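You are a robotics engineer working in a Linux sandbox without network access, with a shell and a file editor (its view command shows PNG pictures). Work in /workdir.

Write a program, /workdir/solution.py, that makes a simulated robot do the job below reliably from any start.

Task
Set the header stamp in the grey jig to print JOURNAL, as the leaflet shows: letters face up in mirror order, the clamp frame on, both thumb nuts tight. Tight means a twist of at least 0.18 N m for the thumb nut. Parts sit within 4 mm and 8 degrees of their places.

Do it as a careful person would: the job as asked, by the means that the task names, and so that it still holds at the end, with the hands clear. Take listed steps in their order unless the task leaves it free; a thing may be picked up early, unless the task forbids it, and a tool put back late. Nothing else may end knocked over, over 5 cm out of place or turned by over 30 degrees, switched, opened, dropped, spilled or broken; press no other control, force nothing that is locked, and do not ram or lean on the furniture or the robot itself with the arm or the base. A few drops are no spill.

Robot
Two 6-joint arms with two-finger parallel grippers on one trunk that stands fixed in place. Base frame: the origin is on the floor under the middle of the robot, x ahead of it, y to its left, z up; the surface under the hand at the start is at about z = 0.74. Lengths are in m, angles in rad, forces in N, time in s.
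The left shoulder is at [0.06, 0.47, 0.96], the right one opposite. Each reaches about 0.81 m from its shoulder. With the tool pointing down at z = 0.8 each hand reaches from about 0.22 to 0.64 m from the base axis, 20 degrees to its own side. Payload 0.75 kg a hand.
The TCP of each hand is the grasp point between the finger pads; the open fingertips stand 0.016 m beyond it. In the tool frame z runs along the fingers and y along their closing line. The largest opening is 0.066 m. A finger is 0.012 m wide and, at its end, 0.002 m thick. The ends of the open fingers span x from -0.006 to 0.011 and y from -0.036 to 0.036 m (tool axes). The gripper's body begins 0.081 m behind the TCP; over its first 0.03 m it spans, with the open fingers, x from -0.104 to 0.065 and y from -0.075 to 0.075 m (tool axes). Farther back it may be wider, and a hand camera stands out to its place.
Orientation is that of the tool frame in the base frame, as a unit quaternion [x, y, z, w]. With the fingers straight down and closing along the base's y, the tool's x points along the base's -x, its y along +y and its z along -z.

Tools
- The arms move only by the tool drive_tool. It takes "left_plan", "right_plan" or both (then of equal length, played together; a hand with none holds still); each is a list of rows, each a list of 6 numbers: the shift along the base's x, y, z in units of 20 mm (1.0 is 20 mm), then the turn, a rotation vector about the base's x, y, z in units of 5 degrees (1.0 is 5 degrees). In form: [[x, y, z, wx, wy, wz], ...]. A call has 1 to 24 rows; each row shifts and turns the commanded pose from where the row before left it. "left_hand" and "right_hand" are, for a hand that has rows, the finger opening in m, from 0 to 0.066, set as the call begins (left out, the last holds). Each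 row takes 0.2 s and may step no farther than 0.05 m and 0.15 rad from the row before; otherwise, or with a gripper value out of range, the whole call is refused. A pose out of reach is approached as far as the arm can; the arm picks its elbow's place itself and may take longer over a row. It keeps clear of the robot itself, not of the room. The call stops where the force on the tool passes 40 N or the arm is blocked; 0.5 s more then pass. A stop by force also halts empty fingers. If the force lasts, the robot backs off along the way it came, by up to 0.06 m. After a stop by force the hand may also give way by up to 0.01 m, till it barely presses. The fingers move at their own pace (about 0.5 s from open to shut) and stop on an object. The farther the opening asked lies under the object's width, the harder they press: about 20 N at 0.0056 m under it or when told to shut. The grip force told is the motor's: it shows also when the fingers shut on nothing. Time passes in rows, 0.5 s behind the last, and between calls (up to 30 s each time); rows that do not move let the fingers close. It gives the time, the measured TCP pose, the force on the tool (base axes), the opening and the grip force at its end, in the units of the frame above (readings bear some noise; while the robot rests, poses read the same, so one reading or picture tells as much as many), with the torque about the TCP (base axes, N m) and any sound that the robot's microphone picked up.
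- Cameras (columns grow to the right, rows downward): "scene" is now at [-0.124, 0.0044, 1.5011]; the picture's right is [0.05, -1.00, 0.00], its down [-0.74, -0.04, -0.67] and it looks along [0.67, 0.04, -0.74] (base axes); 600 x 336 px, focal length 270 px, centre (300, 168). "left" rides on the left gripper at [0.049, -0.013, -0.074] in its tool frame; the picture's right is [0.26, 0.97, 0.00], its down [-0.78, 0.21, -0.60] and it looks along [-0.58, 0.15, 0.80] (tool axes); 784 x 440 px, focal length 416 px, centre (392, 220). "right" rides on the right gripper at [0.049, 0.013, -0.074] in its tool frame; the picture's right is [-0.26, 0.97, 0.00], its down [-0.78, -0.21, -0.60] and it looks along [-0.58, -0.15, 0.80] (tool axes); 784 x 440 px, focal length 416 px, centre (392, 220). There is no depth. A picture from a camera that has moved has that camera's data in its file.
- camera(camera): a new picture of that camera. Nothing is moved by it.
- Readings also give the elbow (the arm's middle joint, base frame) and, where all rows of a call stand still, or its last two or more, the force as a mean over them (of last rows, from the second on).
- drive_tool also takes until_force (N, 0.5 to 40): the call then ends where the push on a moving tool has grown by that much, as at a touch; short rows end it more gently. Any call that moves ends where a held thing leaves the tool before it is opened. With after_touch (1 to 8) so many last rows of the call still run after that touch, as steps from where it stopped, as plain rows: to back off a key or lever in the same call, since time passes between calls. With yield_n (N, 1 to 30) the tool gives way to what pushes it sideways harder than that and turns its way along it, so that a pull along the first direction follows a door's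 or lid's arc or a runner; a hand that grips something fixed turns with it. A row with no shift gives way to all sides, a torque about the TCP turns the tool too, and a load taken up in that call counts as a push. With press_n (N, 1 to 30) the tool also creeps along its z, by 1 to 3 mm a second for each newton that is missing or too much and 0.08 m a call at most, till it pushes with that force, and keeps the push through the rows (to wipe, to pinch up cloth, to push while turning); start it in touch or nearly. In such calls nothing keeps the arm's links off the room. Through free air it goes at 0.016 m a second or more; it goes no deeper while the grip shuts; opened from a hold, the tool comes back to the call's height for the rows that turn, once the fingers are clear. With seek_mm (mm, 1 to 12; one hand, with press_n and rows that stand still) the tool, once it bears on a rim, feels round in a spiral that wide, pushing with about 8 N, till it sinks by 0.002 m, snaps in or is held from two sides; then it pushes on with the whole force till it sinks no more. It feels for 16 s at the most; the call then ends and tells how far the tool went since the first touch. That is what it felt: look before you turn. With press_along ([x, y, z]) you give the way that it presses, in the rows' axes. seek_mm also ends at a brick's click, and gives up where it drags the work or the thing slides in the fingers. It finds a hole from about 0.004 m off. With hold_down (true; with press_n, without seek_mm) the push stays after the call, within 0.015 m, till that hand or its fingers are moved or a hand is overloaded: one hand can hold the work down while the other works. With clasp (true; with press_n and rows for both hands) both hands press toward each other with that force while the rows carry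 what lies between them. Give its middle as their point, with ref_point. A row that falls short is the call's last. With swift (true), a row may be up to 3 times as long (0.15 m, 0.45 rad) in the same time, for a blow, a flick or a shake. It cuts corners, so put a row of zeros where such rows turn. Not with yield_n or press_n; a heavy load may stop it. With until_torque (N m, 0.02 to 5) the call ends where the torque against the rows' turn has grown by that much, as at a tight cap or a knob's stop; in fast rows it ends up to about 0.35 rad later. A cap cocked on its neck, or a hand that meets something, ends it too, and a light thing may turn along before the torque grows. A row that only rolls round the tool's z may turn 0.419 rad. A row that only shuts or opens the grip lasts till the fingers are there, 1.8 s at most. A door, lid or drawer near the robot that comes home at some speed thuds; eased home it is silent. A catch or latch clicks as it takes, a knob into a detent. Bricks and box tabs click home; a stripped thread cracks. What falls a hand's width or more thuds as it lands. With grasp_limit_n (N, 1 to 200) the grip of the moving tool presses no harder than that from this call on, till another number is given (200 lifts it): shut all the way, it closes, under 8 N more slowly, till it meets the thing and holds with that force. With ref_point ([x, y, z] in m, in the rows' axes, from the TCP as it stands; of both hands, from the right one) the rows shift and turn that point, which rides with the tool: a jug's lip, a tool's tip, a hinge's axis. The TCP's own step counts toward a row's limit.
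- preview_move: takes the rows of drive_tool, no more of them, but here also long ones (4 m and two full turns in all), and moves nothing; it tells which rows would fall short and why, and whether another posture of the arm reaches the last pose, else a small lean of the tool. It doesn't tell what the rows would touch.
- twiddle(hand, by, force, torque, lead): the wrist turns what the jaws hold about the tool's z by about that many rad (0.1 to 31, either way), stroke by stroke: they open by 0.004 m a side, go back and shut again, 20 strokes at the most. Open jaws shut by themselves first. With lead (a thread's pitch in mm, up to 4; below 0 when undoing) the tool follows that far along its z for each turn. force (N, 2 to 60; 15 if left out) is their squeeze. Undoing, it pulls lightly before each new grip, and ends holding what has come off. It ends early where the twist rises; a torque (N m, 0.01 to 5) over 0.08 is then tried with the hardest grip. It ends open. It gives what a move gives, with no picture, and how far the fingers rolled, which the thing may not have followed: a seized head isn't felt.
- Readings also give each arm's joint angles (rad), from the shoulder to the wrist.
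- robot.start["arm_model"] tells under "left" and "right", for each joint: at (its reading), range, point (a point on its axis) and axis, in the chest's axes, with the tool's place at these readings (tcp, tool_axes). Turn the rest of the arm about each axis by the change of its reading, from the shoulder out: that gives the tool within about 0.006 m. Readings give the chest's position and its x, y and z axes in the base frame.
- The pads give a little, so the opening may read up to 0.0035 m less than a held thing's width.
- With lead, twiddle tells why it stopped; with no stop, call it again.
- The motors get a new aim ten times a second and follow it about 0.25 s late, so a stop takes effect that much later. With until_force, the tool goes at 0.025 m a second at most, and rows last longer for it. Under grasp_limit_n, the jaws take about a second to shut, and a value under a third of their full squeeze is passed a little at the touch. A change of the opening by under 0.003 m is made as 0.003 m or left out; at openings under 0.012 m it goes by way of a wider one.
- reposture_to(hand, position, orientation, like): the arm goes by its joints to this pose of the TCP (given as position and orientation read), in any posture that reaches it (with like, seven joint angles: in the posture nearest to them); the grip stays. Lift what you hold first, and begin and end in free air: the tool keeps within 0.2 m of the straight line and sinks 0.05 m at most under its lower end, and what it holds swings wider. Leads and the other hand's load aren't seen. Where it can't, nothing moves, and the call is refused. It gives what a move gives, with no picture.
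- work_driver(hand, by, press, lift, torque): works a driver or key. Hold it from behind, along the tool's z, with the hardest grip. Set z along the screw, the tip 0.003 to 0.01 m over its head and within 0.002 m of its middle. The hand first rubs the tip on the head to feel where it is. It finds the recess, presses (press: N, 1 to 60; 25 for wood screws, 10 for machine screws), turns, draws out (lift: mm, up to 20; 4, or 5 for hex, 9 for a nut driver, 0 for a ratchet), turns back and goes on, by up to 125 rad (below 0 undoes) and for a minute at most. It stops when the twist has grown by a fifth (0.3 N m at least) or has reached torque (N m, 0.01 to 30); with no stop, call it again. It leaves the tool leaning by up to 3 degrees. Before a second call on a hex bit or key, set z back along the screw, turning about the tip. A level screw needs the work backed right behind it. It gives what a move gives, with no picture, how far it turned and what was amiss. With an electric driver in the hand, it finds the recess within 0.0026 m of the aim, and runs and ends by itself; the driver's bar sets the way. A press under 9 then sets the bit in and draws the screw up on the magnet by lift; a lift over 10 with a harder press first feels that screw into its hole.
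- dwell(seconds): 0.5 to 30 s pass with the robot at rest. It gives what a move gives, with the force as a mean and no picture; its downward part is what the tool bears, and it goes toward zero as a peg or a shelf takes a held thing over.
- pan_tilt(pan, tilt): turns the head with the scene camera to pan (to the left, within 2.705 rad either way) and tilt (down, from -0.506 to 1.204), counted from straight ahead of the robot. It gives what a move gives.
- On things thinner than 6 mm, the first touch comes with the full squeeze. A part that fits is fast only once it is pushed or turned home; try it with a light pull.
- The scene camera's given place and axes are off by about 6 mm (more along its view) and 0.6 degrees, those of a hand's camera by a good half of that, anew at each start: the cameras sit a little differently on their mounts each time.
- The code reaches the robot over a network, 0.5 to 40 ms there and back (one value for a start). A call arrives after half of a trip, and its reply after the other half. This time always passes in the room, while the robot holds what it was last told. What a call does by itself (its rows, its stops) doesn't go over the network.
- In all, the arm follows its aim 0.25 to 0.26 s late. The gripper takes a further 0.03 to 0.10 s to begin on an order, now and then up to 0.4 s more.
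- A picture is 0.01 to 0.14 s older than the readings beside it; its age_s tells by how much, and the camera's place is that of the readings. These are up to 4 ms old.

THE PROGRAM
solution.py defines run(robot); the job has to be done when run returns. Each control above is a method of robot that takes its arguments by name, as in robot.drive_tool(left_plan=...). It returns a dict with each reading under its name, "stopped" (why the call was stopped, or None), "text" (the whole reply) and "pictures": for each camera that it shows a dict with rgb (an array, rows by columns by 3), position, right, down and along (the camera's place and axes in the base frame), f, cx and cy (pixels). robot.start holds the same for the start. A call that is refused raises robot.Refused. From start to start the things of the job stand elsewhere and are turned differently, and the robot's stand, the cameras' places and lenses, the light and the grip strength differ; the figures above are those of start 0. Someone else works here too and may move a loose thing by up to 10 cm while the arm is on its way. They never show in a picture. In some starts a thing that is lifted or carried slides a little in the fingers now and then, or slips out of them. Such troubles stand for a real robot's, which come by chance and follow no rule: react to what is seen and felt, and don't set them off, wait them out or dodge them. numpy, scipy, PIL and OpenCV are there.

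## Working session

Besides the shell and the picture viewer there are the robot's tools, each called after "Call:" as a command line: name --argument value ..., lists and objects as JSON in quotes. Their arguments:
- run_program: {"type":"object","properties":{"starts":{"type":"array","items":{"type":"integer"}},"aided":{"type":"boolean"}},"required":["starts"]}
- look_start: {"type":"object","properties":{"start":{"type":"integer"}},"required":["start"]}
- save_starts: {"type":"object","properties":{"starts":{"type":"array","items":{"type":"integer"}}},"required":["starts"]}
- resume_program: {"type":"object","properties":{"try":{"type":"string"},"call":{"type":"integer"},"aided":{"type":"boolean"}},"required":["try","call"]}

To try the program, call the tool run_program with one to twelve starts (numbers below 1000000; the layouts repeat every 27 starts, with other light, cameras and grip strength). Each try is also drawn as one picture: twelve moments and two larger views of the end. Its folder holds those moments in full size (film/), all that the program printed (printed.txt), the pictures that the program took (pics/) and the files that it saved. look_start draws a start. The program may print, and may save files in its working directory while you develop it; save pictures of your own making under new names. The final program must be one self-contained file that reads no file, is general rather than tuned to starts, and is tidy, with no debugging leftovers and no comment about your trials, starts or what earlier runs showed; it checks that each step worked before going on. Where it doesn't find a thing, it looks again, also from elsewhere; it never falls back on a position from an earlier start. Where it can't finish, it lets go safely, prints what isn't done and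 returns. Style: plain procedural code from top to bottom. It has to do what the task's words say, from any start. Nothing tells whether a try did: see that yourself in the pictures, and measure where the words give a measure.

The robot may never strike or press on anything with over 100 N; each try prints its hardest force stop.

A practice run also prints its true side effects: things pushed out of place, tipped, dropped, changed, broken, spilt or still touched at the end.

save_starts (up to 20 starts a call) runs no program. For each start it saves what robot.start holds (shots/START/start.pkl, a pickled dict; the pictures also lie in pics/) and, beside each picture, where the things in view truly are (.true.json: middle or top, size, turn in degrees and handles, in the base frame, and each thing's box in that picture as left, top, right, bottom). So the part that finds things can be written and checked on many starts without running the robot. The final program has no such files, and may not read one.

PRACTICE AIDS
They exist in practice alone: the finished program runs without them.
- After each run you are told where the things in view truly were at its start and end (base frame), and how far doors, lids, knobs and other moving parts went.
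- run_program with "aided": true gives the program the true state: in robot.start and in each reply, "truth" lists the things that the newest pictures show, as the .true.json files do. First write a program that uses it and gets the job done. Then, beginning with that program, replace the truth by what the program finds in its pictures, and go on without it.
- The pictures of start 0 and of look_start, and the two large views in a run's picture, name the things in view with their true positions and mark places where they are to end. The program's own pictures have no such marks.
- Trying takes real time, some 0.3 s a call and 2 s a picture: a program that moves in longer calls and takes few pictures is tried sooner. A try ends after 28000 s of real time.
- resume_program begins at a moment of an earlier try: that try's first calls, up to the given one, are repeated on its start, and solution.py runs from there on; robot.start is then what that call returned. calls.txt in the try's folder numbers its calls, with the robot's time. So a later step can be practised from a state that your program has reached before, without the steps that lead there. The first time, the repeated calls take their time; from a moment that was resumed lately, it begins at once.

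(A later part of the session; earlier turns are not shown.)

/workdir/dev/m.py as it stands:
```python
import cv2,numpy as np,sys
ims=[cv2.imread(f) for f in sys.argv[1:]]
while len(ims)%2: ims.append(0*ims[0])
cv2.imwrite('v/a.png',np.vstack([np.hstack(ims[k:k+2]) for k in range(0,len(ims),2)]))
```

```bash
cd /workdir && grep -v "      miss \|  stamp \|travel\|fingers\|line_up True" runs/025_start28/log.txt | awk -F'[][ ]' '$2>300' | cut -c1-135 | grep -v "swing\|sink" | head -170
```

```text
[301 578s]   grip True score 0.83 alike 0.00 n 111 moved -0.2 -0.3 -0.4 1.2 1.4 -0.2 gap 39.2 | truth-est [-2.3 -2.4  1.9] yaw 0.2 tilt
[307 585s]   refind frame True score 0.69 alike 0.61 n 156 moved 0.1 -0.1 0.2 -0.4 -0.2 -0.1 | truth-est [-2.7 -1.1 -0.2] yaw 0.5 tilt 
[307 585s]  SEATED frame False 87.9 -20.2 -23.8 0.5 -1.2 -8.5 in stamp 87.9 -20.3 14.2 0.5 -1.2 -8.5
[307 585s]  plan frame right cost 10.5 final True w 40.0 tool in part [ -0.  -26.   18.2] z [ 0.    0.54 -0.84] x [0.  0.8 0.5] to 467.
[309 589s]   refind frame True score 0.85 alike 0.75 n 145 moved 0.1 -1.4 -0.0 -0.1 -0.1 -0.1 | truth-est [-2.8  0.3 -0.2] yaw 0.6 tilt
[309 589s]  SEATED frame False 87.8 -21.7 -23.8 0.5 -1.3 -8.6 in stamp 87.8 -21.8 14.2 0.5 -1.3 -8.6
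[313 595s]  plan right right cost 6.3 final True w 40.0 tool in part [ -0.9 -25.8  17.3] z [-0.    0.55 -0.84] x [0.  0.8 0.5] to 468.1
[315 598s]   grip True score 0.63 alike 0.00 n 119 moved -0.4 -0.7 -2.4 -1.3 -1.9 0.1 gap 39.2 | truth-est [-3.3  0.   2. ] yaw -0.2 ti
[323 616s]  plan right right cost 6.5 final True w 40.0 tool in part [  0.1 -25.6  19.1] z [-0.03  0.57 -0.82] x [0.  0.8 0.6] to 468.1
[325 619s]   grip True score 0.87 alike 0.00 n 118 moved -0.7 -1.0 0.2 -6.4 1.9 -0.3 gap 39.2 | truth-est [-2.9 -0.5  1.2] yaw -0.5 til
[332 634s]  plan right right cost 9.1 final True w 40.0 tool in part [  0.4 -26.5  16.1] z [-0.01  0.65 -0.76] x [-0.   0.8  0.7] to 46
[334 638s]   grip True score 0.83 alike 0.00 n 116 moved -0.0 0.2 -0.4 -2.6 0.5 -0.2 gap 39.2 | truth-est [-2.6 -1.3  1.3] yaw 0.1 tilt
[341 653s]  plan right right cost 10.1 final True w 40.0 tool in part [  0.4 -27.4  15.3] z [-0.    0.69 -0.73] x [-0.   0.7  0.7] to 4
[343 656s]   grip True score 0.84 alike 0.00 n 118 moved 0.4 -1.6 1.3 -5.0 -4.3 -0.1 gap 39.2 | truth-est [-2.7 -1.1 -0.5] yaw 0.1 tilt
[343 656s]  plan right NONE
[345 661s]   grip True score 0.83 alike 0.00 n 116 moved 0.2 0.1 0.6 1.1 0.6 -0.3 gap 39.2 | truth-est [-2.9 -0.6 -1.7] yaw -0.1 tilt 1
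[351 668s]   refind frame True score 0.82 alike 0.61 n 157 moved -0.1 -0.5 -0.3 -0.2 -0.4 -0.0 | truth-est [-2.4 -0.4 -0.8] yaw 0.7 til
[351 668s]  SEATED frame False 88.5 -23.0 -23.2 0.6 -1.8 -8.8 in stamp 88.4 -23.1 14.8 0.6 -1.8 -8.8
[351 668s]  plan frame right cost 9.9 final True w 40.0 tool in part [ -0.  -25.5  18.4] z [ 0.    0.5  -0.87] x [0.  0.9 0.5] to 468.1
[353 672s]   refind frame True score 0.85 alike 0.72 n 153 moved 0.5 -0.2 -0.3 -0.1 -0.2 0.1 | truth-est [-2.9 -0.2 -0.6] yaw 0.6 tilt 
[353 672s]  SEATED frame False 88.8 -23.1 -23.4 0.5 -2.0 -8.7 in stamp 88.8 -23.2 14.6 0.5 -2.0 -8.7
[356 677s]  plan right right cost 5.4 final True w 40.0 tool in part [ -0.1 -25.8  17.2] z [-0.    0.5  -0.87] x [-0.   0.9  0.5] to 46
[358 680s]   grip True score 0.82 alike 0.00 n 114 moved -0.3 0.8 0.4 -0.2 -0.1 0.1 gap 39.2 | truth-est [-2.4  0.2 -0.9] yaw -0.4 tilt
[366 698s]  plan right right cost 5.5 final True w 40.0 tool in part [  0.2 -26.7  16.7] z [-0.    0.5  -0.86] x [0.  0.9 0.5] to 468.2
[368 700s]   grip True score 0.78 alike 0.00 n 112 moved 0.1 0.9 -0.0 -3.1 -0.9 -0.4 gap 39.2 | truth-est [-2.5 -2.5  0.3] yaw -0.7 til
[380 727s]  plan right right cost 6.7 final True w 40.0 tool in part [  0.6 -28.5  15.2] z [-0.02  0.55 -0.84] x [0.  0.8 0.5] to 468.2
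[382 730s]   grip True score 0.74 alike 0.00 n 111 moved 0.1 0.8 -1.1 -6.0 -1.0 0.1 gap 39.2 | truth-est [-2.2 -4.9  0.5] yaw -0.1 tilt
[394 757s]  plan right NONE
[396 761s]   grip True score 0.71 alike 0.00 n 108 moved 0.5 0.5 -0.7 -4.6 0.2 -0.7 gap 39.2 | truth-est [-3.4 -6.  -0. ] yaw 0.3 tilt 
[402 768s]   refind frame True score 0.76 alike 0.64 n 156 moved 0.5 0.4 -0.4 -0.1 -0.3 -0.0 | truth-est [-3.5 -5.4 -1. ] yaw -0.1 tilt
[402 768s]  SEATED frame False 90.4 -21.9 -23.0 0.7 -2.2 -8.9 in stamp 90.4 -22.0 15.0 0.7 -2.2 -8.9
[402 768s]  plan frame right cost 10.1 final True w 40.0 tool in part [ -0.  -26.   18.2] z [ 0.    0.54 -0.84] x [0.  0.8 0.5] to 468.
[404 772s]   refind frame True score 0.74 alike 0.67 n 145 moved 0.3 -0.0 -0.4 -0.1 -0.4 -0.0 | truth-est [-3.7 -5.4 -0.6] yaw -0.1 til
[404 772s]  SEATED frame False 90.6 -21.9 -23.4 0.7 -2.5 -9.0 in stamp 90.5 -22.1 14.6 0.7 -2.5 -9.0
[407 777s]  plan right right cost 6.6 final True w 40.0 tool in part [ -0.2 -27.3  15.2] z [-0.    0.55 -0.84] x [0.  0.8 0.5] to 468.3
[409 780s]   grip True score 0.78 alike 0.00 n 127 moved -0.2 0.6 1.1 -0.4 1.7 -0.1 gap 39.2 | truth-est [-3.6 -6.3 -1.6] yaw -0.2 tilt
[419 805s]  plan right right cost 8.0 final True w 40.0 tool in part [ -0.4 -27.9  13.8] z [ 0.02  0.55 -0.83] x [-0.   0.8  0.6] to 46
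[421 809s]   grip True score 0.78 alike 0.00 n 127 moved 0.1 0.7 -1.5 -4.5 -0.2 -0.3 gap 39.2 | truth-est [-3.7 -7.8 -0.6] yaw 0.2 tilt
[432 837s]  plan right NONE
[434 841s]   grip True score 0.71 alike 0.00 n 108 moved 0.2 0.0 -0.8 -4.3 0.4 -0.7 gap 39.2 | truth-est [-4.6 -7.7 -0.4] yaw 0.4 tilt 
[440 848s]   refind frame True score 0.82 alike 0.67 n 156 moved -0.6 -0.4 -1.4 -0.2 -0.7 0.1 | truth-est [-3.6 -7.5 -1. ] yaw 0.2 tilt
[440 848s]  SEATED frame False 90.5 -22.8 -23.0 0.6 -2.8 -9.3 in stamp 90.5 -23.0 15.0 0.6 -2.8 -9.3
[440 848s]  plan frame right cost 9.5 final True w 40.0 tool in part [ -0.  -25.5  18.4] z [ 0.    0.5  -0.87] x [0.  0.9 0.5] to 468.3
[442 854s]   refind frame True score 0.76 alike 0.64 n 151 moved 0.3 -1.1 -0.2 -0.2 -0.3 -0.1 | truth-est [-3.9 -6.5 -0.8] yaw 0.3 tilt
[442 854s]  SEATED frame False 90.9 -23.9 -23.2 0.5 -3.2 -9.4 in stamp 90.9 -24.0 14.8 0.5 -3.2 -9.4
[445 858s]  plan right right cost 6.8 final True w 40.0 tool in part [ -0.6 -25.9  14.8] z [-0.01  0.5  -0.87] x [0.  0.9 0.5] to 468.3
[447 862s]   grip True score 0.59 alike 0.00 n 112 moved -0.4 -0.2 0.8 -0.4 0.1 -0.2 gap 39.2 | truth-est [-3.6 -5.6 -1.5] yaw 0.4 tilt
[452 874s]  plan right right cost 6.0 final True w 40.0 tool in part [ -0.1 -25.8  13.9] z [-0.01  0.51 -0.86] x [-0.   0.9  0.5] to 46
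[454 877s]   grip True score 0.70 alike 0.00 n 112 moved -0.2 -0.4 0.0 0.9 0.9 0.0 gap 39.2 | truth-est [-3.8 -4.9 -0.4] yaw -0.1 tilt 
[465 904s]  plan right right cost 5.8 final True w 40.0 tool in part [ -0.1 -25.2  14.2] z [ 0.01  0.49 -0.87] x [-0.   0.9  0.5] to 46
[467 906s]   grip True score 0.64 alike 0.00 n 109 moved 0.1 1.0 -0.5 -2.9 -0.6 -0.1 gap 39.2 | truth-est [-3.3 -6.7  0.3] yaw 0.1 tilt
[477 932s]  plan right NONE
[479 937s]   grip True score 0.78 alike 0.00 n 106 moved 0.0 0.4 0.7 -4.2 1.2 -0.5 gap 39.2 | truth-est [-4.  -7.3 -0.6] yaw -0.5 tilt 
[485 944s]   refind frame True score 0.75 alike 0.62 n 156 moved 0.1 0.9 -0.3 -0.6 -0.5 -0.0 | truth-est [-4.6 -8.6 -1.9] yaw -0.3 tilt
[485 944s]  SEATED frame False 90.6 -21.7 -22.1 0.5 -3.2 -9.8 in stamp 90.6 -21.8 15.9 0.5 -3.2 -9.8
[485 944s]  plan frame right cost 9.3 final True w 40.0 tool in part [ -0.  -25.5  18.4] z [ 0.    0.5  -0.87] x [0.  0.9 0.5] to 468.3
[487 948s]   refind frame True score 0.74 alike 0.61 n 153 moved 0.3 0.2 -1.1 -0.0 -0.5 -0.1 | truth-est [-4.9 -8.9 -0.7] yaw -0.1 tilt
[487 948s]  SEATED frame False 90.9 -21.5 -23.3 0.5 -3.6 -9.9 in stamp 90.9 -21.6 14.7 0.5 -3.6 -9.9
[492 956s]  plan right right cost 5.8 final True w 40.0 tool in part [ -0.  -27.1  14.4] z [-0.    0.5  -0.87] x [0.  0.9 0.5] to 468.2
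[494 959s]   grip True score 0.68 alike 0.00 n 110 moved 0.0 -0.1 -0.7 -0.4 -0.8 -0.1 gap 39.2 | truth-est [-3.1 -8.6 -0.1] yaw -0.0 ti
[499 972s]  plan right right cost 5.9 final True w 40.0 tool in part [  0.2 -27.2  14.8] z [-0.02  0.5  -0.86] x [0.  0.9 0.5] to 468.2
[501 974s]   grip True score 0.74 alike 0.00 n 112 moved -0.4 -0.8 -0.1 -0.2 1.7 0.2 gap 39.2 | truth-est [-3.1 -7.7  0.9] yaw -0.3 til
[507 988s]  plan right right cost 5.9 final True w 40.0 tool in part [  0.1 -26.5  14.8] z [ 0.01  0.51 -0.86] x [-0.   0.9  0.5] to 46
[509 991s]   grip True score 0.75 alike 0.00 n 113 moved 0.1 -0.4 -0.4 -0.6 -0.9 -0.0 gap 39.2 | truth-est [-2.2 -7.2  1.3] yaw -0.0 ti
[518 1013s]  plan right right cost 6.0 final True w 40.0 tool in part [  0.3 -26.3  15. ] z [-0.    0.51 -0.86] x [0.  0.9 0.5] to 468.
[520 1016s]   grip True score 0.84 alike 0.00 n 114 moved -0.1 -0.5 1.4 3.6 1.5 -0.2 gap 39.2 | truth-est [-2.3 -6.3  0.9] yaw 0.0 tilt
[530 1041s]  plan right right cost 5.0 final True w 40.0 tool in part [  0.1 -24.9  15.2] z [ 0.02  0.46 -0.89] x [-0.   0.9  0.5] to 4
[532 1044s]   grip True score 0.77 alike 0.00 n 111 moved 0.2 -1.7 0.7 -6.0 -3.1 0.1 gap 39.2 | truth-est [-2.4 -5.8  0.7] yaw 0.0 tilt
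[532 1044s]  plan right NONE
[534 1049s]   grip True score 0.74 alike 0.00 n 111 moved 0.1 -0.1 0.3 -0.2 -0.4 0.0 gap 39.2 | truth-est [-3.5 -5.1  0. ] yaw -0.4 til
[541 1058s]   refind frame True score 0.75 alike 0.63 n 154 moved -0.4 -0.1 0.2 -0.3 -0.1 -0.2 | truth-est [-4.4 -5.2 -2.1] yaw 0.3 til
[541 1058s]  SEATED frame False 90.4 -21.1 -21.9 0.4 -3.4 -10.3 in stamp 90.4 -21.3 16.1 0.4 -3.4 -10.3
[541 1058s]  plan frame right cost 9.6 final True w 40.0 tool in part [ -0.  -25.5  18.4] z [ 0.    0.5  -0.87] x [-0.  -0.9 -0.5] to 4
[544 1068s]   refind frame True score 0.71 alike 0.82 n 205 moved 0.4 0.3 -3.0 -0.4 0.7 0.1 | truth-est [-4.8 -5.6  0.9] yaw 0.1 tilt 0
[544 1068s]  SEATED frame False 90.8 -20.8 -24.9 0.0 -2.8 -10.2 in stamp 90.7 -20.9 13.1 0.0 -2.8 -10.2
[548 1074s]  plan right right cost 5.9 final True w 40.0 tool in part [  0.3 -25.7  16. ] z [ 0.    0.5  -0.87] x [-0.  -0.9 -0.5] to 4
[550 1077s]   grip True score 0.74 alike 0.00 n 208 moved 0.4 -1.3 0.6 -0.3 0.3 0.1 gap 39.2 | truth-est [-3.3 -4.1  0.3] yaw -0.2 tilt
[560 1098s]  plan right right cost 6.1 final True w 40.0 tool in part [ -0.1 -24.5  15.3] z [ 0.01  0.5  -0.87] x [-0.  -0.9 -0.5] to 4
[562 1101s]   grip False score 0.48 alike 0.00 n 206 moved 0.4 -6.2 -1.4 -1.3 -0.6 -0.3 gap 39.2 | truth-est [-3.6  1.3  1.4] yaw 0.2 t
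[571 1124s]  plan right right cost 6.1 final True w 40.0 tool in part [ -0.1 -24.5  15.3] z [ 0.01  0.5  -0.87] x [-0.  -0.9 -0.5] to 4
[573 1126s]   grip False score 0.54 alike 0.00 n 157 moved -0.1 1.0 2.2 -21.6 0.9 -1.4 gap 39.2 | truth-est [-2.8 -7.6 -1.9] yaw 1.4 ti
[583 1151s]  plan right right cost 6.1 final True w 40.0 tool in part [ -0.1 -24.5  15.3] z [ 0.01  0.5  -0.87] x [-0.  -0.9 -0.5] to 4
[585 1154s]   grip False score 0.41 alike 0.00 n 211 moved -0.0 6.3 0.7 -0.4 0.6 -0.0 gap 39.2 | truth-est [ -3.5 -11.3   1.2] yaw -0.1
[593 1173s]  plan right right cost 6.1 final True w 40.0 tool in part [ -0.1 -24.5  15.3] z [ 0.01  0.5  -0.87] x [-0.  -0.9 -0.5] to 4
[595 1175s]   grip False score 0.40 alike 0.00 n 208 moved -0.5 1.5 3.0 -0.6 1.1 0.3 gap 39.2 | truth-est [-2.2 -6.8  2.7] yaw -1.2 til
[602 1193s]  plan right right cost 10.2 final False w 40.0 tool in part [ -0.1 -24.5  15.3] z [ 0.01  0.5  -0.87] x [-0.  -0.9 -0.5] to
[604 1198s]   grip False score 0.41 alike 0.00 n 186 moved 0.7 1.7 5.6 -29.3 -3.3 -1.1 gap 39.2 | truth-est [-3.3 -9.9  1.4] yaw 0.9 ti
[610 1206s]   refind frame True score 0.74 alike 0.84 n 200 moved 0.3 0.6 -3.4 -0.6 0.9 -0.3 | truth-est [-3.4 -5.8 -0.4] yaw -0.3 tilt
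[610 1206s]  SEATED frame False -101.9 51.5 -37.6 0.1 0.9 -0.8 in stamp -101.8 51.6 0.4 0.1 0.9 -0.8
[610 1206s]  plan frame left cost 2.5 final True w 40.0 tool in part [ 0.  12.3 18.4] z [-0.   -0.21 -0.98] x [-0.  -1.   0.2] to 468.2
[613 1217s]   refind frame True score 0.62 alike 0.70 n 166 moved 0.3 0.3 -1.2 -0.0 -0.5 -0.1 | truth-est [-3.7 -6.1  0.8] yaw -0.2 til
[613 1217s]  SEATED frame False -101.7 51.8 -38.8 0.0 0.5 -0.9 in stamp -101.7 51.8 -0.8 0.0 0.5 -0.9
[616 1222s]  plan left left cost 1.6 final True w 40.0 tool in part [-0.7 12.1 18. ] z [-0.   -0.21 -0.98] x [-0.  -1.   0.2] to 468.4 
[618 1225s]   grip True score 0.73 alike 0.00 n 148 moved -0.7 -0.3 0.5 -0.5 0.6 0.4 gap 39.2 | truth-est [-3.4 -6.6  0. ] yaw -0.6 til
[625 1242s]  plan left left cost 1.7 final True w 40.0 tool in part [-0.1 12.3 17.6] z [ 0.01 -0.2  -0.98] x [-0.  -1.   0.2] to 468.4 
[627 1245s]   grip True score 0.59 alike 0.00 n 149 moved -0.2 -1.3 0.3 0.4 1.2 -0.0 gap 39.2 | truth-est [-2.9 -5.  -0.3] yaw -0.9 til
[637 1269s]  plan left left cost 1.7 final True w 40.0 tool in part [-0.3 13.7 17.2] z [ 0.03 -0.21 -0.98] x [-0.  -1.   0.2] to 468.4 
[639 1272s]   grip True score 0.62 alike 0.00 n 146 moved -0.2 -1.1 0.4 -0.0 0.4 -0.6 gap 39.2 | truth-est [-2.9 -4.2 -0.5] yaw -0.6 ti
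[647 1289s]  plan left left cost 1.7 final True w 40.0 tool in part [-0.4 14.8 16.8] z [ 0.04 -0.21 -0.98] x [-0.  -1.   0.2] to 468.5 
[649 1291s]   grip True score 0.75 alike 0.00 n 143 moved -0.5 -1.3 -1.6 2.0 -0.3 -0.5 gap 39.2 | truth-est [-2.5 -3.1  2.4] yaw -0.5 t
[658 1310s]  plan left left cost 1.8 final True w 40.0 tool in part [ 0.1 16.7 17.8] z [ 0.03 -0.24 -0.97] x [ 0.  -1.   0.2] to 468.5 
[660 1312s]   grip True score 0.88 alike 0.00 n 138 moved 0.2 -1.3 0.2 2.3 -0.4 0.2 gap 39.2 | truth-est [-2.3 -0.4  1.6] yaw -0.3 tilt
[667 1326s]  plan left left cost 9.4 final False w 40.0 tool in part [ 0.1 18.7 16.8] z [ 0.03 -0.28 -0.96] x [ 0.  -1.   0.3] to 365.0
[669 1331s]   grip True score 0.77 alike 0.00 n 129 moved -0.0 -0.9 0.5 3.1 0.6 0.3 gap 39.2 | truth-est [-2.8  1.9  2.5] yaw -0.1 tilt
[675 1338s]   refind frame True score 0.85 alike 0.76 n 180 moved 0.4 1.1 -1.2 0.1 -0.5 0.2 | truth-est [-3.7  1.  -0.8] yaw 0.1 tilt 0
[675 1338s]  SEATED frame False -104.8 -26.3 -37.2 -0.3 -0.5 -0.1 in stamp -104.8 -26.2 0.8 -0.3 -0.5 -0.1
[675 1338s]  plan frame left cost 2.5 final True w 40.0 tool in part [ 0.  12.3 18.4] z [-0.   -0.21 -0.98] x [-0.  -1.   0.2] to 468.5
[677 1342s]   refind frame True score 0.90 alike 0.79 n 166 moved -0.2 0.1 -0.2 0.0 -0.3 -0.3 | truth-est [-3.4  0.9 -0.5] yaw 0.3 tilt
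[677 1342s]  SEATED frame False -105.0 -26.2 -37.5 -0.3 -0.8 -0.4 in stamp -105.0 -26.1 0.5 -0.3 -0.8 -0.4
[680 1346s]  plan left left cost 1.6 final True w 40.0 tool in part [ 0.1 13.  18.1] z [-0.   -0.21 -0.98] x [ 0.  -1.   0.2] to 468.5 
[682 1350s]   grip True score 0.80 alike 0.00 n 149 moved -0.0 0.5 -0.7 0.3 -0.1 0.1 gap 39.2 | truth-est [-2.9 -0.1 -0.2] yaw -0.3 til
[689 1366s]  plan left left cost 1.6 final True w 40.0 tool in part [ 0.2 12.6 18.7] z [-0.   -0.21 -0.98] x [-0.  -1.   0.2] to 468.5 
[691 1369s]   grip True score 0.83 alike 0.00 n 136 moved -0.4 -2.7 -0.2 4.9 0.9 -0.3 gap 39.2 | truth-est [-2.9  3.7  1.9] yaw 0.3 til
[691 1369s]  plan left left cost 2.3 final True w 40.0 tool in part [ 0.2 16.9 17.5] z [ 0.01 -0.3  -0.96] x [ 0.  -1.   0.3] to 468.5 
[693 1372s]   grip True score 0.83 alike 0.00 n 136 moved -0.0 -0.1 -0.1 0.1 0.2 -0.0 gap 39.2 | truth-est [-2.6  4.6  1.7] yaw 0.3 til
[706 1402s]  plan left left cost 2.3 final True w 40.0 tool in part [ 0.2 17.  17.5] z [ 0.02 -0.3  -0.95] x [-0.  -1.   0.3] to 468.5 
[708 1405s]   grip True score 0.83 alike 0.00 n 123 moved -0.0 -1.1 -0.8 6.5 0.3 0.1 gap 39.2 | truth-est [-2.5  6.2  2.5] yaw 0.2 tilt
[720 1429s]   refind frame False score 0.48 alike 0.58 n 121 moved 0.5 4.9 6.0 1.8 0.4 1.3 | truth-est [-3.4  1.5 -0.3] yaw -1.2 tilt 5
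[723 1435s]  scan ['533.0 -139.7 748.0 0.0 0.0 22.0', '470.0 -179.7 748.0 0.0 0.0 -6.0', '533.0 160.3 748.0 0.0 0.0 -27.0']
[725 1450s]   refind frame False score 0.29 alike 0.32 n 234 moved -27.8 -0.5 4.6 -0.2 -0.1 1.9 | truth-est [-39.2 161.2  35.4] yaw -23
[727 1454s]   refind frame False score 0.22 alike 0.22 n 281 moved 10.3 5.3 3.1 -0.5 -0.2 12.6 | truth-est [-77.3 155.4  36.9] yaw -34.
[730 1462s]   refind frame True score 0.90 alike 0.72 n 239 moved 0.8 0.7 -6.8 3.8 -4.0 -0.2 | truth-est [-3.   0.3  0.8] yaw 0.2 tilt 
[730 1462s]  SEATED frame False 0.9 0.7 9.2 3.8 -4.0 -0.2 in stamp 0.9 0.7 47.2 3.8 -4.0 -0.2
[730 1462s]  plan frame left cost 2.7 final True w 40.0 tool in part [ 0.  12.8 18.5] z [-0.   -0.26 -0.97] x [-0.  -1.   0.3] to 468.4
[732 1468s]   refind frame True score 0.83 alike 0.59 n 132 moved 0.1 -0.2 0.8 0.3 0.2 0.4 | truth-est [-3.1  0.5  0.1] yaw -0.2 tilt 5
[732 1468s]  SEATED frame False 1.0 0.5 9.9 4.1 -3.9 0.2 in stamp 1.0 0.5 47.9 4.1 -3.9 0.2
[738 1477s]  plan left left cost 3.3 final True w 40.0 tool in part [-2.2 14.  14.8] z [-0.01 -0.25 -0.97] x [-0.  -1.   0.3] to 468.4 
[739 1480s]    ! drive_tool stopped in row 6 (left hand): the held thing left the tool; the commanded pose is now the measured one stop
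[744 1488s]  scan ['533.0 -139.8 748.0 0.0 0.0 22.0', '470.0 -179.8 748.0 0.0 0.0 -6.0', '533.0 160.2 748.0 0.0 0.0 -27.0']
[746 1503s]   refind frame False score 0.29 alike 0.26 n 249 moved -34.9 4.8 7.0 -0.2 -0.2 6.2 | truth-est [-33.1 155.9  33. ] yaw -28.
[748 1506s]   refind frame False score 0.20 alike 0.15 n 258 moved 12.5 7.3 -0.4 -0.4 -0.3 17.3 | truth-est [-80.5 153.4  40.4] yaw -39
[751 1514s]   refind frame True score 0.88 alike 0.71 n 237 moved -0.0 1.0 -6.3 3.6 -0.6 -0.2 | truth-est [-3.4 -0.   0.3] yaw 0.1 tilt
[751 1514s]  SEATED frame False -0.0 1.0 9.7 3.6 -0.6 -0.2 in stamp -0.0 1.0 47.7 3.6 -0.6 -0.2
[751 1514s]  plan frame left cost 3.0 final True w 40.0 tool in part [ 0.  12.8 18.5] z [-0.   -0.26 -0.97] x [-0.  -1.   0.3] to 468.4
[753 1520s]   refind frame True score 0.78 alike 0.56 n 141 moved -0.3 0.4 -0.4 0.5 -0.0 0.0 | truth-est [-3.1 -0.4  0.7] yaw 0.1 tilt 
[753 1520s]  SEATED frame False -0.3 1.4 9.3 4.1 -0.6 -0.2 in stamp -0.3 1.4 47.3 4.1 -0.6 -0.2
[757 1526s]  plan left left cost 1.7 final True w 40.0 tool in part [ 0.8 12.7 19.4] z [-0.   -0.26 -0.96] x [-0.  -1.   0.3] to 468.4 
[759 1529s]   grip True score 0.90 alike 0.00 n 143 moved 0.2 0.3 -0.9 0.6 1.0 -0.2 gap 39.2 | truth-est [-2.6 -0.5  1.6] yaw 0.2 tilt 
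[767 1545s]  plan left left cost 1.7 final True w 40.0 tool in part [ 0.1 12.5 20.1] z [ 0.02 -0.27 -0.96] x [-0.  -1.   0.3] to 468.4 
[769 1548s]   grip True score 0.83 alike 0.00 n 131 moved -0.2 -3.3 0.1 4.6 1.0 -0.2 gap 39.2 | truth-est [-2.3  4.3  1.9] yaw 0.3 tilt
[769 1548s]  plan left left cost 2.9 final True w 40.0 tool in part [-0.1 17.5 18.7] z [ 0.03 -0.35 -0.94] x [-0.  -0.9  0.4] to 468.4 
[771 1550s]   grip True score 0.71 alike 0.00 n 131 moved -0.0 -0.6 1.0 -0.6 -0.5 -0.0 gap 39.2 | truth-est [-2.3  4.6  0.5] yaw 0.1 ti
[783 1579s]  plan left left cost 2.8 final True w 40.0 tool in part [ 0.  17.8 17.8] z [ 0.03 -0.34 -0.94] x [-0.  -0.9  0.3] to 468.4 
[785 1582s]   grip True score 0.79 alike 0.00 n 121 moved -0.0 -1.2 -0.9 5.5 0.3 -0.1 gap 39.2 | truth-est [-2.8  5.7  2.5] yaw -0.0 ti
[792 1597s]  plan left left cost 4.3 final True w 40.0 tool in part [-0.  20.7 16.8] z [ 0.03 -0.43 -0.9 ] x [-0.  -0.9  0.4] to 468.4 
[794 1600s]   grip True score 0.81 alike 0.00 n 120 moved -0.0 -0.8 0.1 0.4 0.2 0.1 gap 39.2 | truth-est [-2.3  7.4  1.6] yaw 0.1 tilt 
[808 1628s]   refind frame True score 0.67 alike 0.52 n 120 moved 0.6 5.4 2.1 2.3 0.2 0.2 | truth-est [-4.2  2.2  1.2] yaw -0.1 tilt 2
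[808 1628s]  SEATED frame False 0.8 -1.4 6.8 1.2 -0.2 0.0 in stamp 0.8 -1.4 44.8 1.2 -0.2 0.0
[808 1628s]  plan frame left cost 3.1 final True w 40.0 tool in part [ 0.  12.8 18.5] z [-0.   -0.26 -0.97] x [-0.  -1.   0.3] to 468.4
[810 1631s]   refind frame True score 0.57 alike 0.55 n 110 moved -0.4 -0.1 0.3 0.2 0.1 0.3 | truth-est [-2.9  2.3  1. ] yaw -0.4 tilt 
[810 1631s]  SEATED frame False 0.4 -1.5 7.0 1.5 -0.1 0.4 in stamp 0.4 -1.5 45.0 1.5 -0.1 0.4
[814 1637s]  plan left left cost 1.8 final True w 40.0 tool in part [ 0.1 12.9 18.6] z [-0.   -0.26 -0.97] x [-0.  -1.   0.3] to 468.4 
[816 1640s]   grip True score 0.78 alike 0.00 n 141 moved -0.5 -0.6 -0.4 1.1 1.1 -0.6 gap 39.2 | truth-est [-2.7  3.2  1.9] yaw 0.6 til
[824 1656s]  plan left left cost 1.9 final True w 40.0 tool in part [ 0.1 13.9 18.7] z [ 0.02 -0.27 -0.96] x [ 0.  -1.   0.3] to 468.4 
[826 1659s]   grip True score 0.77 alike 0.00 n 125 moved -0.0 -1.4 -0.3 5.5 -0.1 0.1 gap 39.2 | truth-est [-3.1  5.2  1.9] yaw -0.2 ti
[842 1690s]   refind frame True score 0.67 alike 0.57 n 136 moved -0.3 6.2 4.7 4.3 0.1 0.9 | truth-est [-3.  -1.2  0.7] yaw -0.5 tilt 5
[842 1690s]  SEATED frame False 0.7 1.2 9.3 3.4 -0.5 0.5 in stamp 0.7 1.2 47.3 3.4 -0.5 0.5
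[842 1690s]  plan frame left cost 3.0 final True w 40.0 tool in part [ 0.  12.8 18.5] z [-0.   -0.26 -0.97] x [-0.  -1.   0.3] to 468.4
[844 1693s]   refind frame True score 0.66 alike 0.52 n 127 moved 0.1 -0.1 -0.0 0.3 -0.1 0.0 | truth-est [-3.1 -1.   0.7] yaw -0.5 tilt
[844 1693s]  SEATED frame False 0.7 1.0 9.3 3.7 -0.6 0.5 in stamp 0.7 1.0 47.3 3.7 -0.6 0.5
[848 1699s]  plan left left cost 2.1 final True w 40.0 tool in part [ 0.1 12.7 16.4] z [ 0.   -0.26 -0.97] x [-0.  -1.   0.3] to 468.4 
[850 1702s]   grip True score 0.68 alike 0.00 n 139 moved 0.1 -0.1 -1.2 0.4 -0.3 -0.3 gap 39.2 | truth-est [-2.9 -0.9  0.5] yaw 0.1 til
[858 1718s]  plan left left cost 2.0 final True w 40.0 tool in part [-0.  12.9 17.6] z [-0.   -0.26 -0.96] x [ 0.  -1.   0.3] to 468.4 
[860 1721s]   grip True score 0.64 alike 0.00 n 138 moved -0.2 -2.0 0.3 1.4 1.0 0.8 gap 39.2 | truth-est [-2.7  1.9 -0.2] yaw -0.9 tilt
[868 1740s]  plan left left cost 2.3 final True w 40.0 tool in part [ 0.  15.3 17. ] z [ 0.01 -0.29 -0.96] x [-0.  -1.   0.3] to 468.4 
[870 1742s]   grip True score 0.79 alike 0.00 n 138 moved -0.4 0.0 -0.2 -0.4 0.1 -0.8 gap 39.2 | truth-est [-2.3  2.6  1.3] yaw -0.2 ti
[878 1758s]  plan left left cost 2.2 final True w 40.0 tool in part [ 0.2 15.2 17.3] z [ 0.02 -0.28 -0.96] x [-0.  -1.   0.3] to 468.4 
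[880 1761s]   grip True score 0.74 alike 0.00 n 123 moved 0.0 -1.8 1.0 3.9 -0.4 -0.2 gap 39.2 | truth-est [-2.1  3.9  1. ] yaw -0.1 til
[891 1788s]  plan left left cost 3.3 final True w 40.0 tool in part [ 0.2 18.1 15.1] z [ 0.01 -0.35 -0.94] x [ 0.  -0.9  0.3] to 468.4 
[893 1791s]   grip True score 0.85 alike 0.00 n 123 moved -0.1 -0.5 -0.6 2.8 1.1 0.2 gap 39.2 | truth-est [-3.   5.5  1.4] yaw -0.3 til
```

```bash
cd /workdir && ls runs/025_start28/d2[0-4]* runs/025_start28/d19*; python3 dev/m.py runs/025_start28/d196_refind.jpg runs/025_start28/d204_grip.jpg runs/025_start28/d213_grip.jpg runs/025_start28/d223_grip.jpg
```

```text
runs/025_start28/d194_refind.jpg
runs/025_start28/d196_refind.jpg
runs/025_start28/d199_refind.jpg
runs/025_start28/d204_grip.jpg
runs/025_start28/d213_grip.jpg
runs/025_start28/d223_grip.jpg
runs/025_start28/d232_grip.jpg
runs/025_start28/d243_grip.jpg
```

View /workdir/v/a.png

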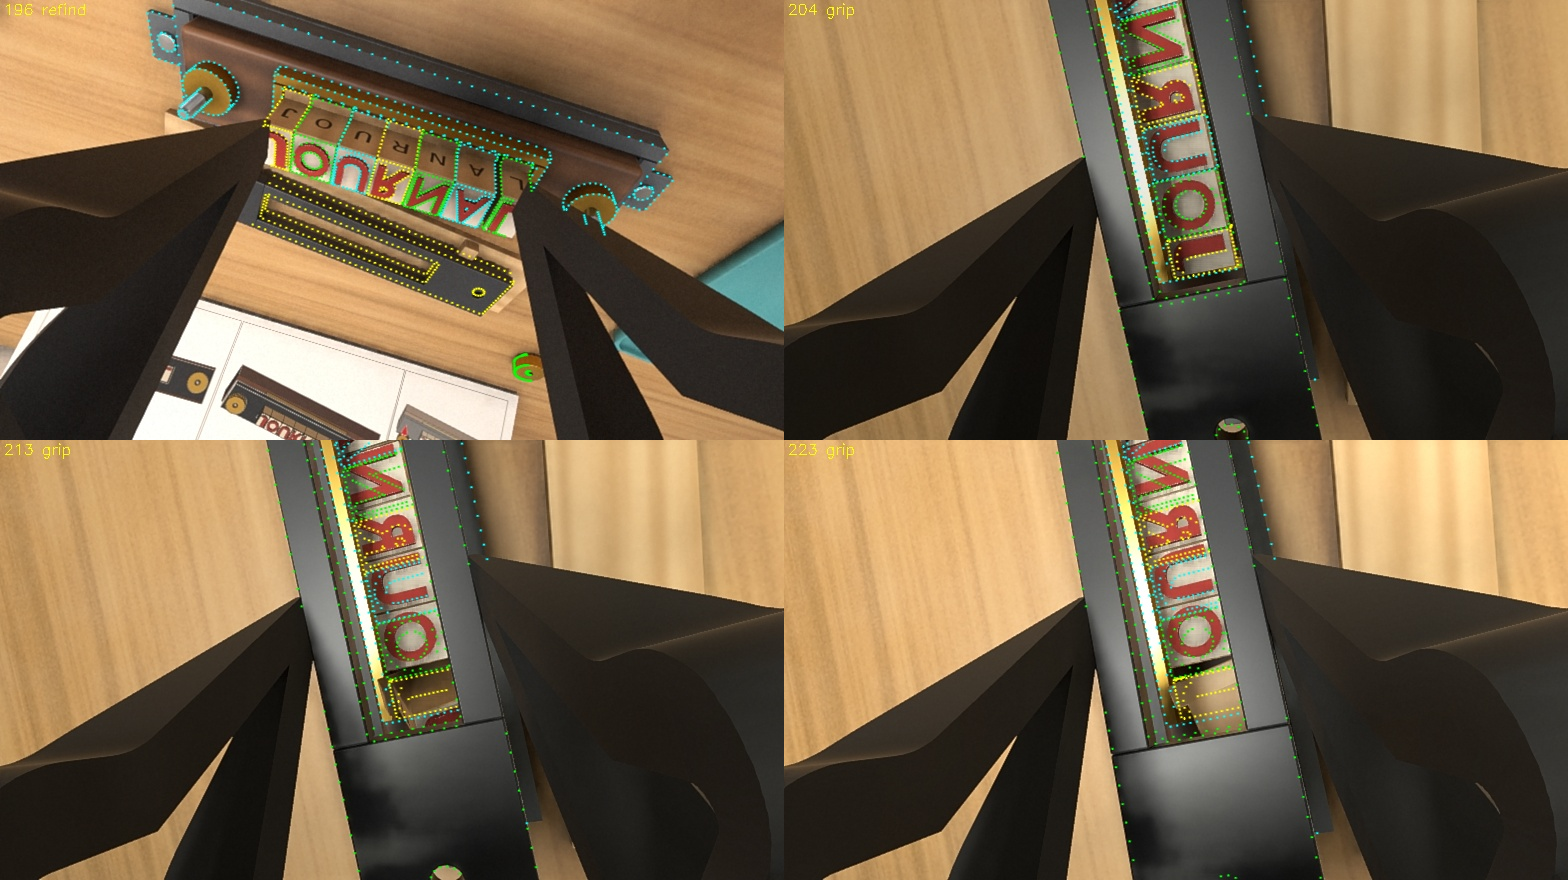

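```bash
cd /workdir && for r in runs/015_start9 runs/015_start22 runs/024_start14 runs/025_start47; do echo == $r; awk '/PART frame/{p=1} /DONE frame/{p=0} p' $r/log.txt | grep "grip \|sink\|swing\|plan [lr]" | cut -c1-150; done; cat dev/load.py
```

```text
== runs/015_start9
[332 610s]    sink 0.9 -0.3 1.8 0.2 -0.3 -0.0 in stamp 95.5 5.7 15.2 0.1 -1.0 7.0
[333 611s]  plan right right cost 10.4 final False w 48.2 tool in part [ -5.  -82.2  18.8] z [ 0.41  0.   -0.91] x [ 0.9 -0.   0.4] to 365.0 -5.0 740.
[335 616s]   grip True score 0.83 alike 0.15 n 118 moved 0.1 -0.1 -0.0 -0.1 -1.3 0.1 gap 47.5 | truth-est [ 5.7  2.1 -0.8] yaw -0.1 tilt 1
[337 619s]    sink -0.0 -0.0 1.5 -0.2 -0.4 0.1 in stamp -143.5 27.8 0.5 -0.2 -0.4 0.2
[347 639s]    sink 0.2 1.2 0.2 0.3 -0.0 0.1 in stamp -143.8 29.1 0.7 0.3 -0.7 0.4
[348 640s]  plan right right cost 2.1 final True w 40.0 tool in part [  0.4 -12.1  18.2] z [ 0.    0.26 -0.97] x [0.  1.  0.3] to 508.4 -33.2 778.0 0.
[362 681s]    sink 0.2 -1.3 -0.8 -0.1 0.2 -0.3 in stamp -90.6 44.8 -1.2 -0.3 0.1 3.3
[363 683s]  plan right right cost 2.6 final True w 40.0 tool in part [  0.5 -13.4  16.4] z [-0.    0.21 -0.98] x [0.  1.  0.2] to 508.2 -33.1 778.0 0.
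[365 686s]   grip True score 0.77 alike 0.38 n 149 moved 0.1 0.3 0.1 -0.0 -0.3 0.2 gap 39.4 | truth-est [7.6 3.3 0. ] yaw -0.2 tilt 0
[371 697s]  plan right right cost 2.7 final True w 40.0 tool in part [  0.4 -13.7  16.3] z [-0.01  0.21 -0.98] x [0.  1.  0.2] to 508.2 -33.1 778.0 0.
[373 700s]   grip True score 0.84 alike 0.36 n 150 moved 0.1 0.0 0.0 0.3 0.2 -0.1 gap 39.4 | truth-est [ 7.2  3.2 -0. ] yaw 0.0 tilt 1
[378 708s]    sink 0.9 -0.4 4.4 0.1 -0.0 0.1 in stamp 0.9 -0.4 58.4 0.1 -0.0 0.1
[379 712s]    swing 16 [2. 0. 0.] in stamp 0.3 -0.6 50.9 -0.2 0.1 0.1
[380 713s]    sink 1.2 0.2 2.6 0.1 -0.2 0.1 in stamp 1.2 0.2 49.6 0.1 -0.2 0.1
[381 714s]    sink 1.4 1.2 7.5 0.4 -0.3 0.2 in stamp 1.4 1.2 43.5 0.4 -0.3 0.2
[382 718s]    swing 16 [2. 0. 0.] in stamp 1.3 1.4 43.3 0.3 -0.4 0.2
[383 722s]    swing 16 [3.5 0.  0. ] in stamp 1.2 0.2 37.5 0.2 -0.3 0.4
== runs/015_start22
[233 435s]    sink 1.1 -0.7 0.1 0.0 0.3 -0.1 in stamp 121.5 -30.7 13.6 -0.2 0.0 -26.5
[234 437s]  plan right right cost 1.7 final True w 40.0 tool in part [  2.1 -12.   18.3] z [-0.    0.26 -0.96] x [0.  1.  0.3] to 464.1 -82.0 778.0 0.
[236 440s]   grip True score 0.81 alike 0.31 n 146 moved 1.8 0.3 -0.7 -0.2 -0.3 0.0 gap 39.3 | truth-est [1.1 2.7 0.7] yaw -0.1 tilt 0
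[240 447s]    sink -0.6 -0.7 -0.8 -0.2 0.1 0.2 in stamp -0.6 -0.7 53.2 -0.2 0.1 0.2
[241 448s]    sink 0.3 0.0 1.2 -0.0 -0.0 0.2 in stamp 0.3 0.0 48.2 -0.0 -0.0 0.2
[242 449s]    sink 1.2 1.0 7.2 0.3 -0.2 0.3 in stamp 1.2 1.0 43.2 0.3 -0.2 0.3
[243 453s]    swing 16 [2. 0. 0.] in stamp 1.3 1.4 42.7 0.4 -0.4 0.1
[253 466s]    sink 0.9 -1.3 -0.6 0.1 -0.1 -0.1 in stamp 2.4 -1.6 41.8 -0.0 -0.3 -0.2
[254 468s]  plan right right cost 0.7 final True w 40.0 tool in part [-0.  -1.1 16.2] z [ 0. -0. -1.] x [ 0.  1. -0.] to 464.1 -82.0 778.0 0.0 0.0 0.0
[256 471s]   grip True score 0.82 alike 0.32 n 173 moved -0.1 1.5 1.2 0.0 -0.2 0.0 gap 39.3 | truth-est [0.7 2.2 0.7] yaw -0.1 tilt 1
[261 479s]    sink 0.6 0.1 2.8 0.2 -0.2 0.2 in stamp 0.6 0.1 56.8 0.2 -0.2 0.2
[262 480s]    sink -0.4 -0.7 -0.7 -0.1 0.3 0.0 in stamp -0.4 -0.7 46.3 -0.1 0.3 0.0
[263 482s]    sink 1.2 0.4 1.7 0.2 0.1 -0.0 in stamp 1.2 0.4 37.7 0.2 0.1 -0.0
== runs/024_start14
[238 486s]    sink -0.3 -1.3 -1.7 -0.2 0.2 -0.1 in stamp 97.9 -27.2 12.7 -0.4 -0.4 1.4
[239 487s]  plan right right cost 13.2 final False w 48.2 tool in part [ -5.6 -82.5  16.8] z [ 0.46 -0.   -0.89] x [0.9 0.  0.5] to 365.0 -5.0 739.8 0
[241 492s]   grip True score 0.77 alike 0.00 n 128 moved 1.1 -0.2 0.6 0.9 -3.6 -0.0 gap 47.6 | truth-est [ 1.9  1.4 -0.3] yaw 0.1 tilt 0
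[243 495s]    sink 0.4 -1.3 3.7 0.5 -0.2 -0.3 in stamp -147.5 -25.5 1.0 0.5 -0.2 -0.5
[253 516s]    sink 0.1 0.4 -0.4 0.2 0.1 -0.0 in stamp -148.0 -24.8 -0.9 0.5 0.2 0.0
[254 518s]  plan left left cost 4.5 final True w 40.0 tool in part [ 0.  14.3 17.8] z [-0.   -0.36 -0.93] x [ 0.  -0.9  0.4] to 512.8 19.6 778.0 0.0 0
[256 522s]   grip True score 0.92 alike 0.00 n 128 moved -0.2 0.5 -1.2 0.7 0.7 -0.3 gap 39.4 | truth-est [ 2.6 -0.9  1.7] yaw 0.3 tilt 0
[259 526s]    sink -0.5 0.7 1.2 0.0 -0.3 0.0 in stamp -0.5 0.7 55.2 0.0 -0.3 0.0
[260 527s]    sink -0.1 0.3 1.9 -0.1 -0.3 0.1 in stamp -0.1 0.3 48.9 -0.1 -0.3 0.1
[261 528s]    sink -0.4 0.9 1.1 0.1 -0.2 0.2 in stamp -0.4 0.9 37.1 0.1 -0.2 0.2
== runs/025_start47
[259 493s]    sink -1.6 2.1 -4.3 0.3 0.4 0.1 in stamp 76.0 9.5 9.8 0.7 0.1 0.4
[260 494s]  plan left left cost 12.8 final False w 48.2 tool in part [-5.8 83.  15.2] z [ 0.35  0.   -0.94] x [0.9 0.  0.4] to 365.0 -20.0 739.8 0.0 0
[262 500s]   grip True score 0.84 alike 0.00 n 116 moved 0.3 0.2 -1.8 -0.1 1.3 0.2 gap 47.5 | truth-est [-3.3 -1.3  2.2] yaw -0.1 tilt 0
[264 502s]    sink -0.8 1.1 1.3 0.2 -0.2 -0.1 in stamp -154.0 -40.9 -1.4 0.2 -0.2 -0.5
[275 524s]    sink -0.1 0.1 -0.8 0.2 -0.1 -0.1 in stamp -154.1 -39.9 -0.9 0.2 -0.5 -1.0
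[276 525s]  plan left left cost 4.6 final True w 40.0 tool in part [-0.5 13.6 17.8] z [-0.   -0.36 -0.93] x [-0.  -0.9  0.4] to 518.0 23.0 778.0 0.0 0
[278 529s]   grip True score 0.85 alike 0.00 n 125 moved -0.5 0.1 -0.2 0.0 0.8 0.3 gap 39.3 | truth-est [-3.5 -2.9 -0.2] yaw -0.4 tilt 1
[284 539s]  plan left left cost 4.4 final True w 40.0 tool in part [-0.2 13.5 17.9] z [ 0.01 -0.36 -0.93] x [-0.  -0.9  0.4] to 518.0 23.0 778.0 0.0 0
[286 542s]   grip True score 0.77 alike 0.00 n 127 moved 0.1 -0.4 -2.0 -0.7 -2.7 -0.3 gap 39.1 | truth-est [-3.7 -3.  -1.4] yaw -1.0 tilt 1
[288 545s]    sink 0.6 -0.5 2.2 -0.2 -0.3 -0.0 in stamp 0.6 -0.5 56.2 -0.2 -0.3 -0.0
[289 547s]    sink -0.5 0.5 -2.9 0.1 0.0 0.0 in stamp -0.5 0.5 44.1 0.1 0.0 0.0
[290 548s]    sink 1.2 -0.3 3.7 0.0 -0.3 -0.1 in stamp 1.2 -0.3 39.7 0.0 -0.3 -0.1
import glob as _g
for f in sorted(_g.glob('/workdir/src/*.py'))+['/workdir/dev/vis.py']: exec(compile(open(f).read(),f,'exec'))
```

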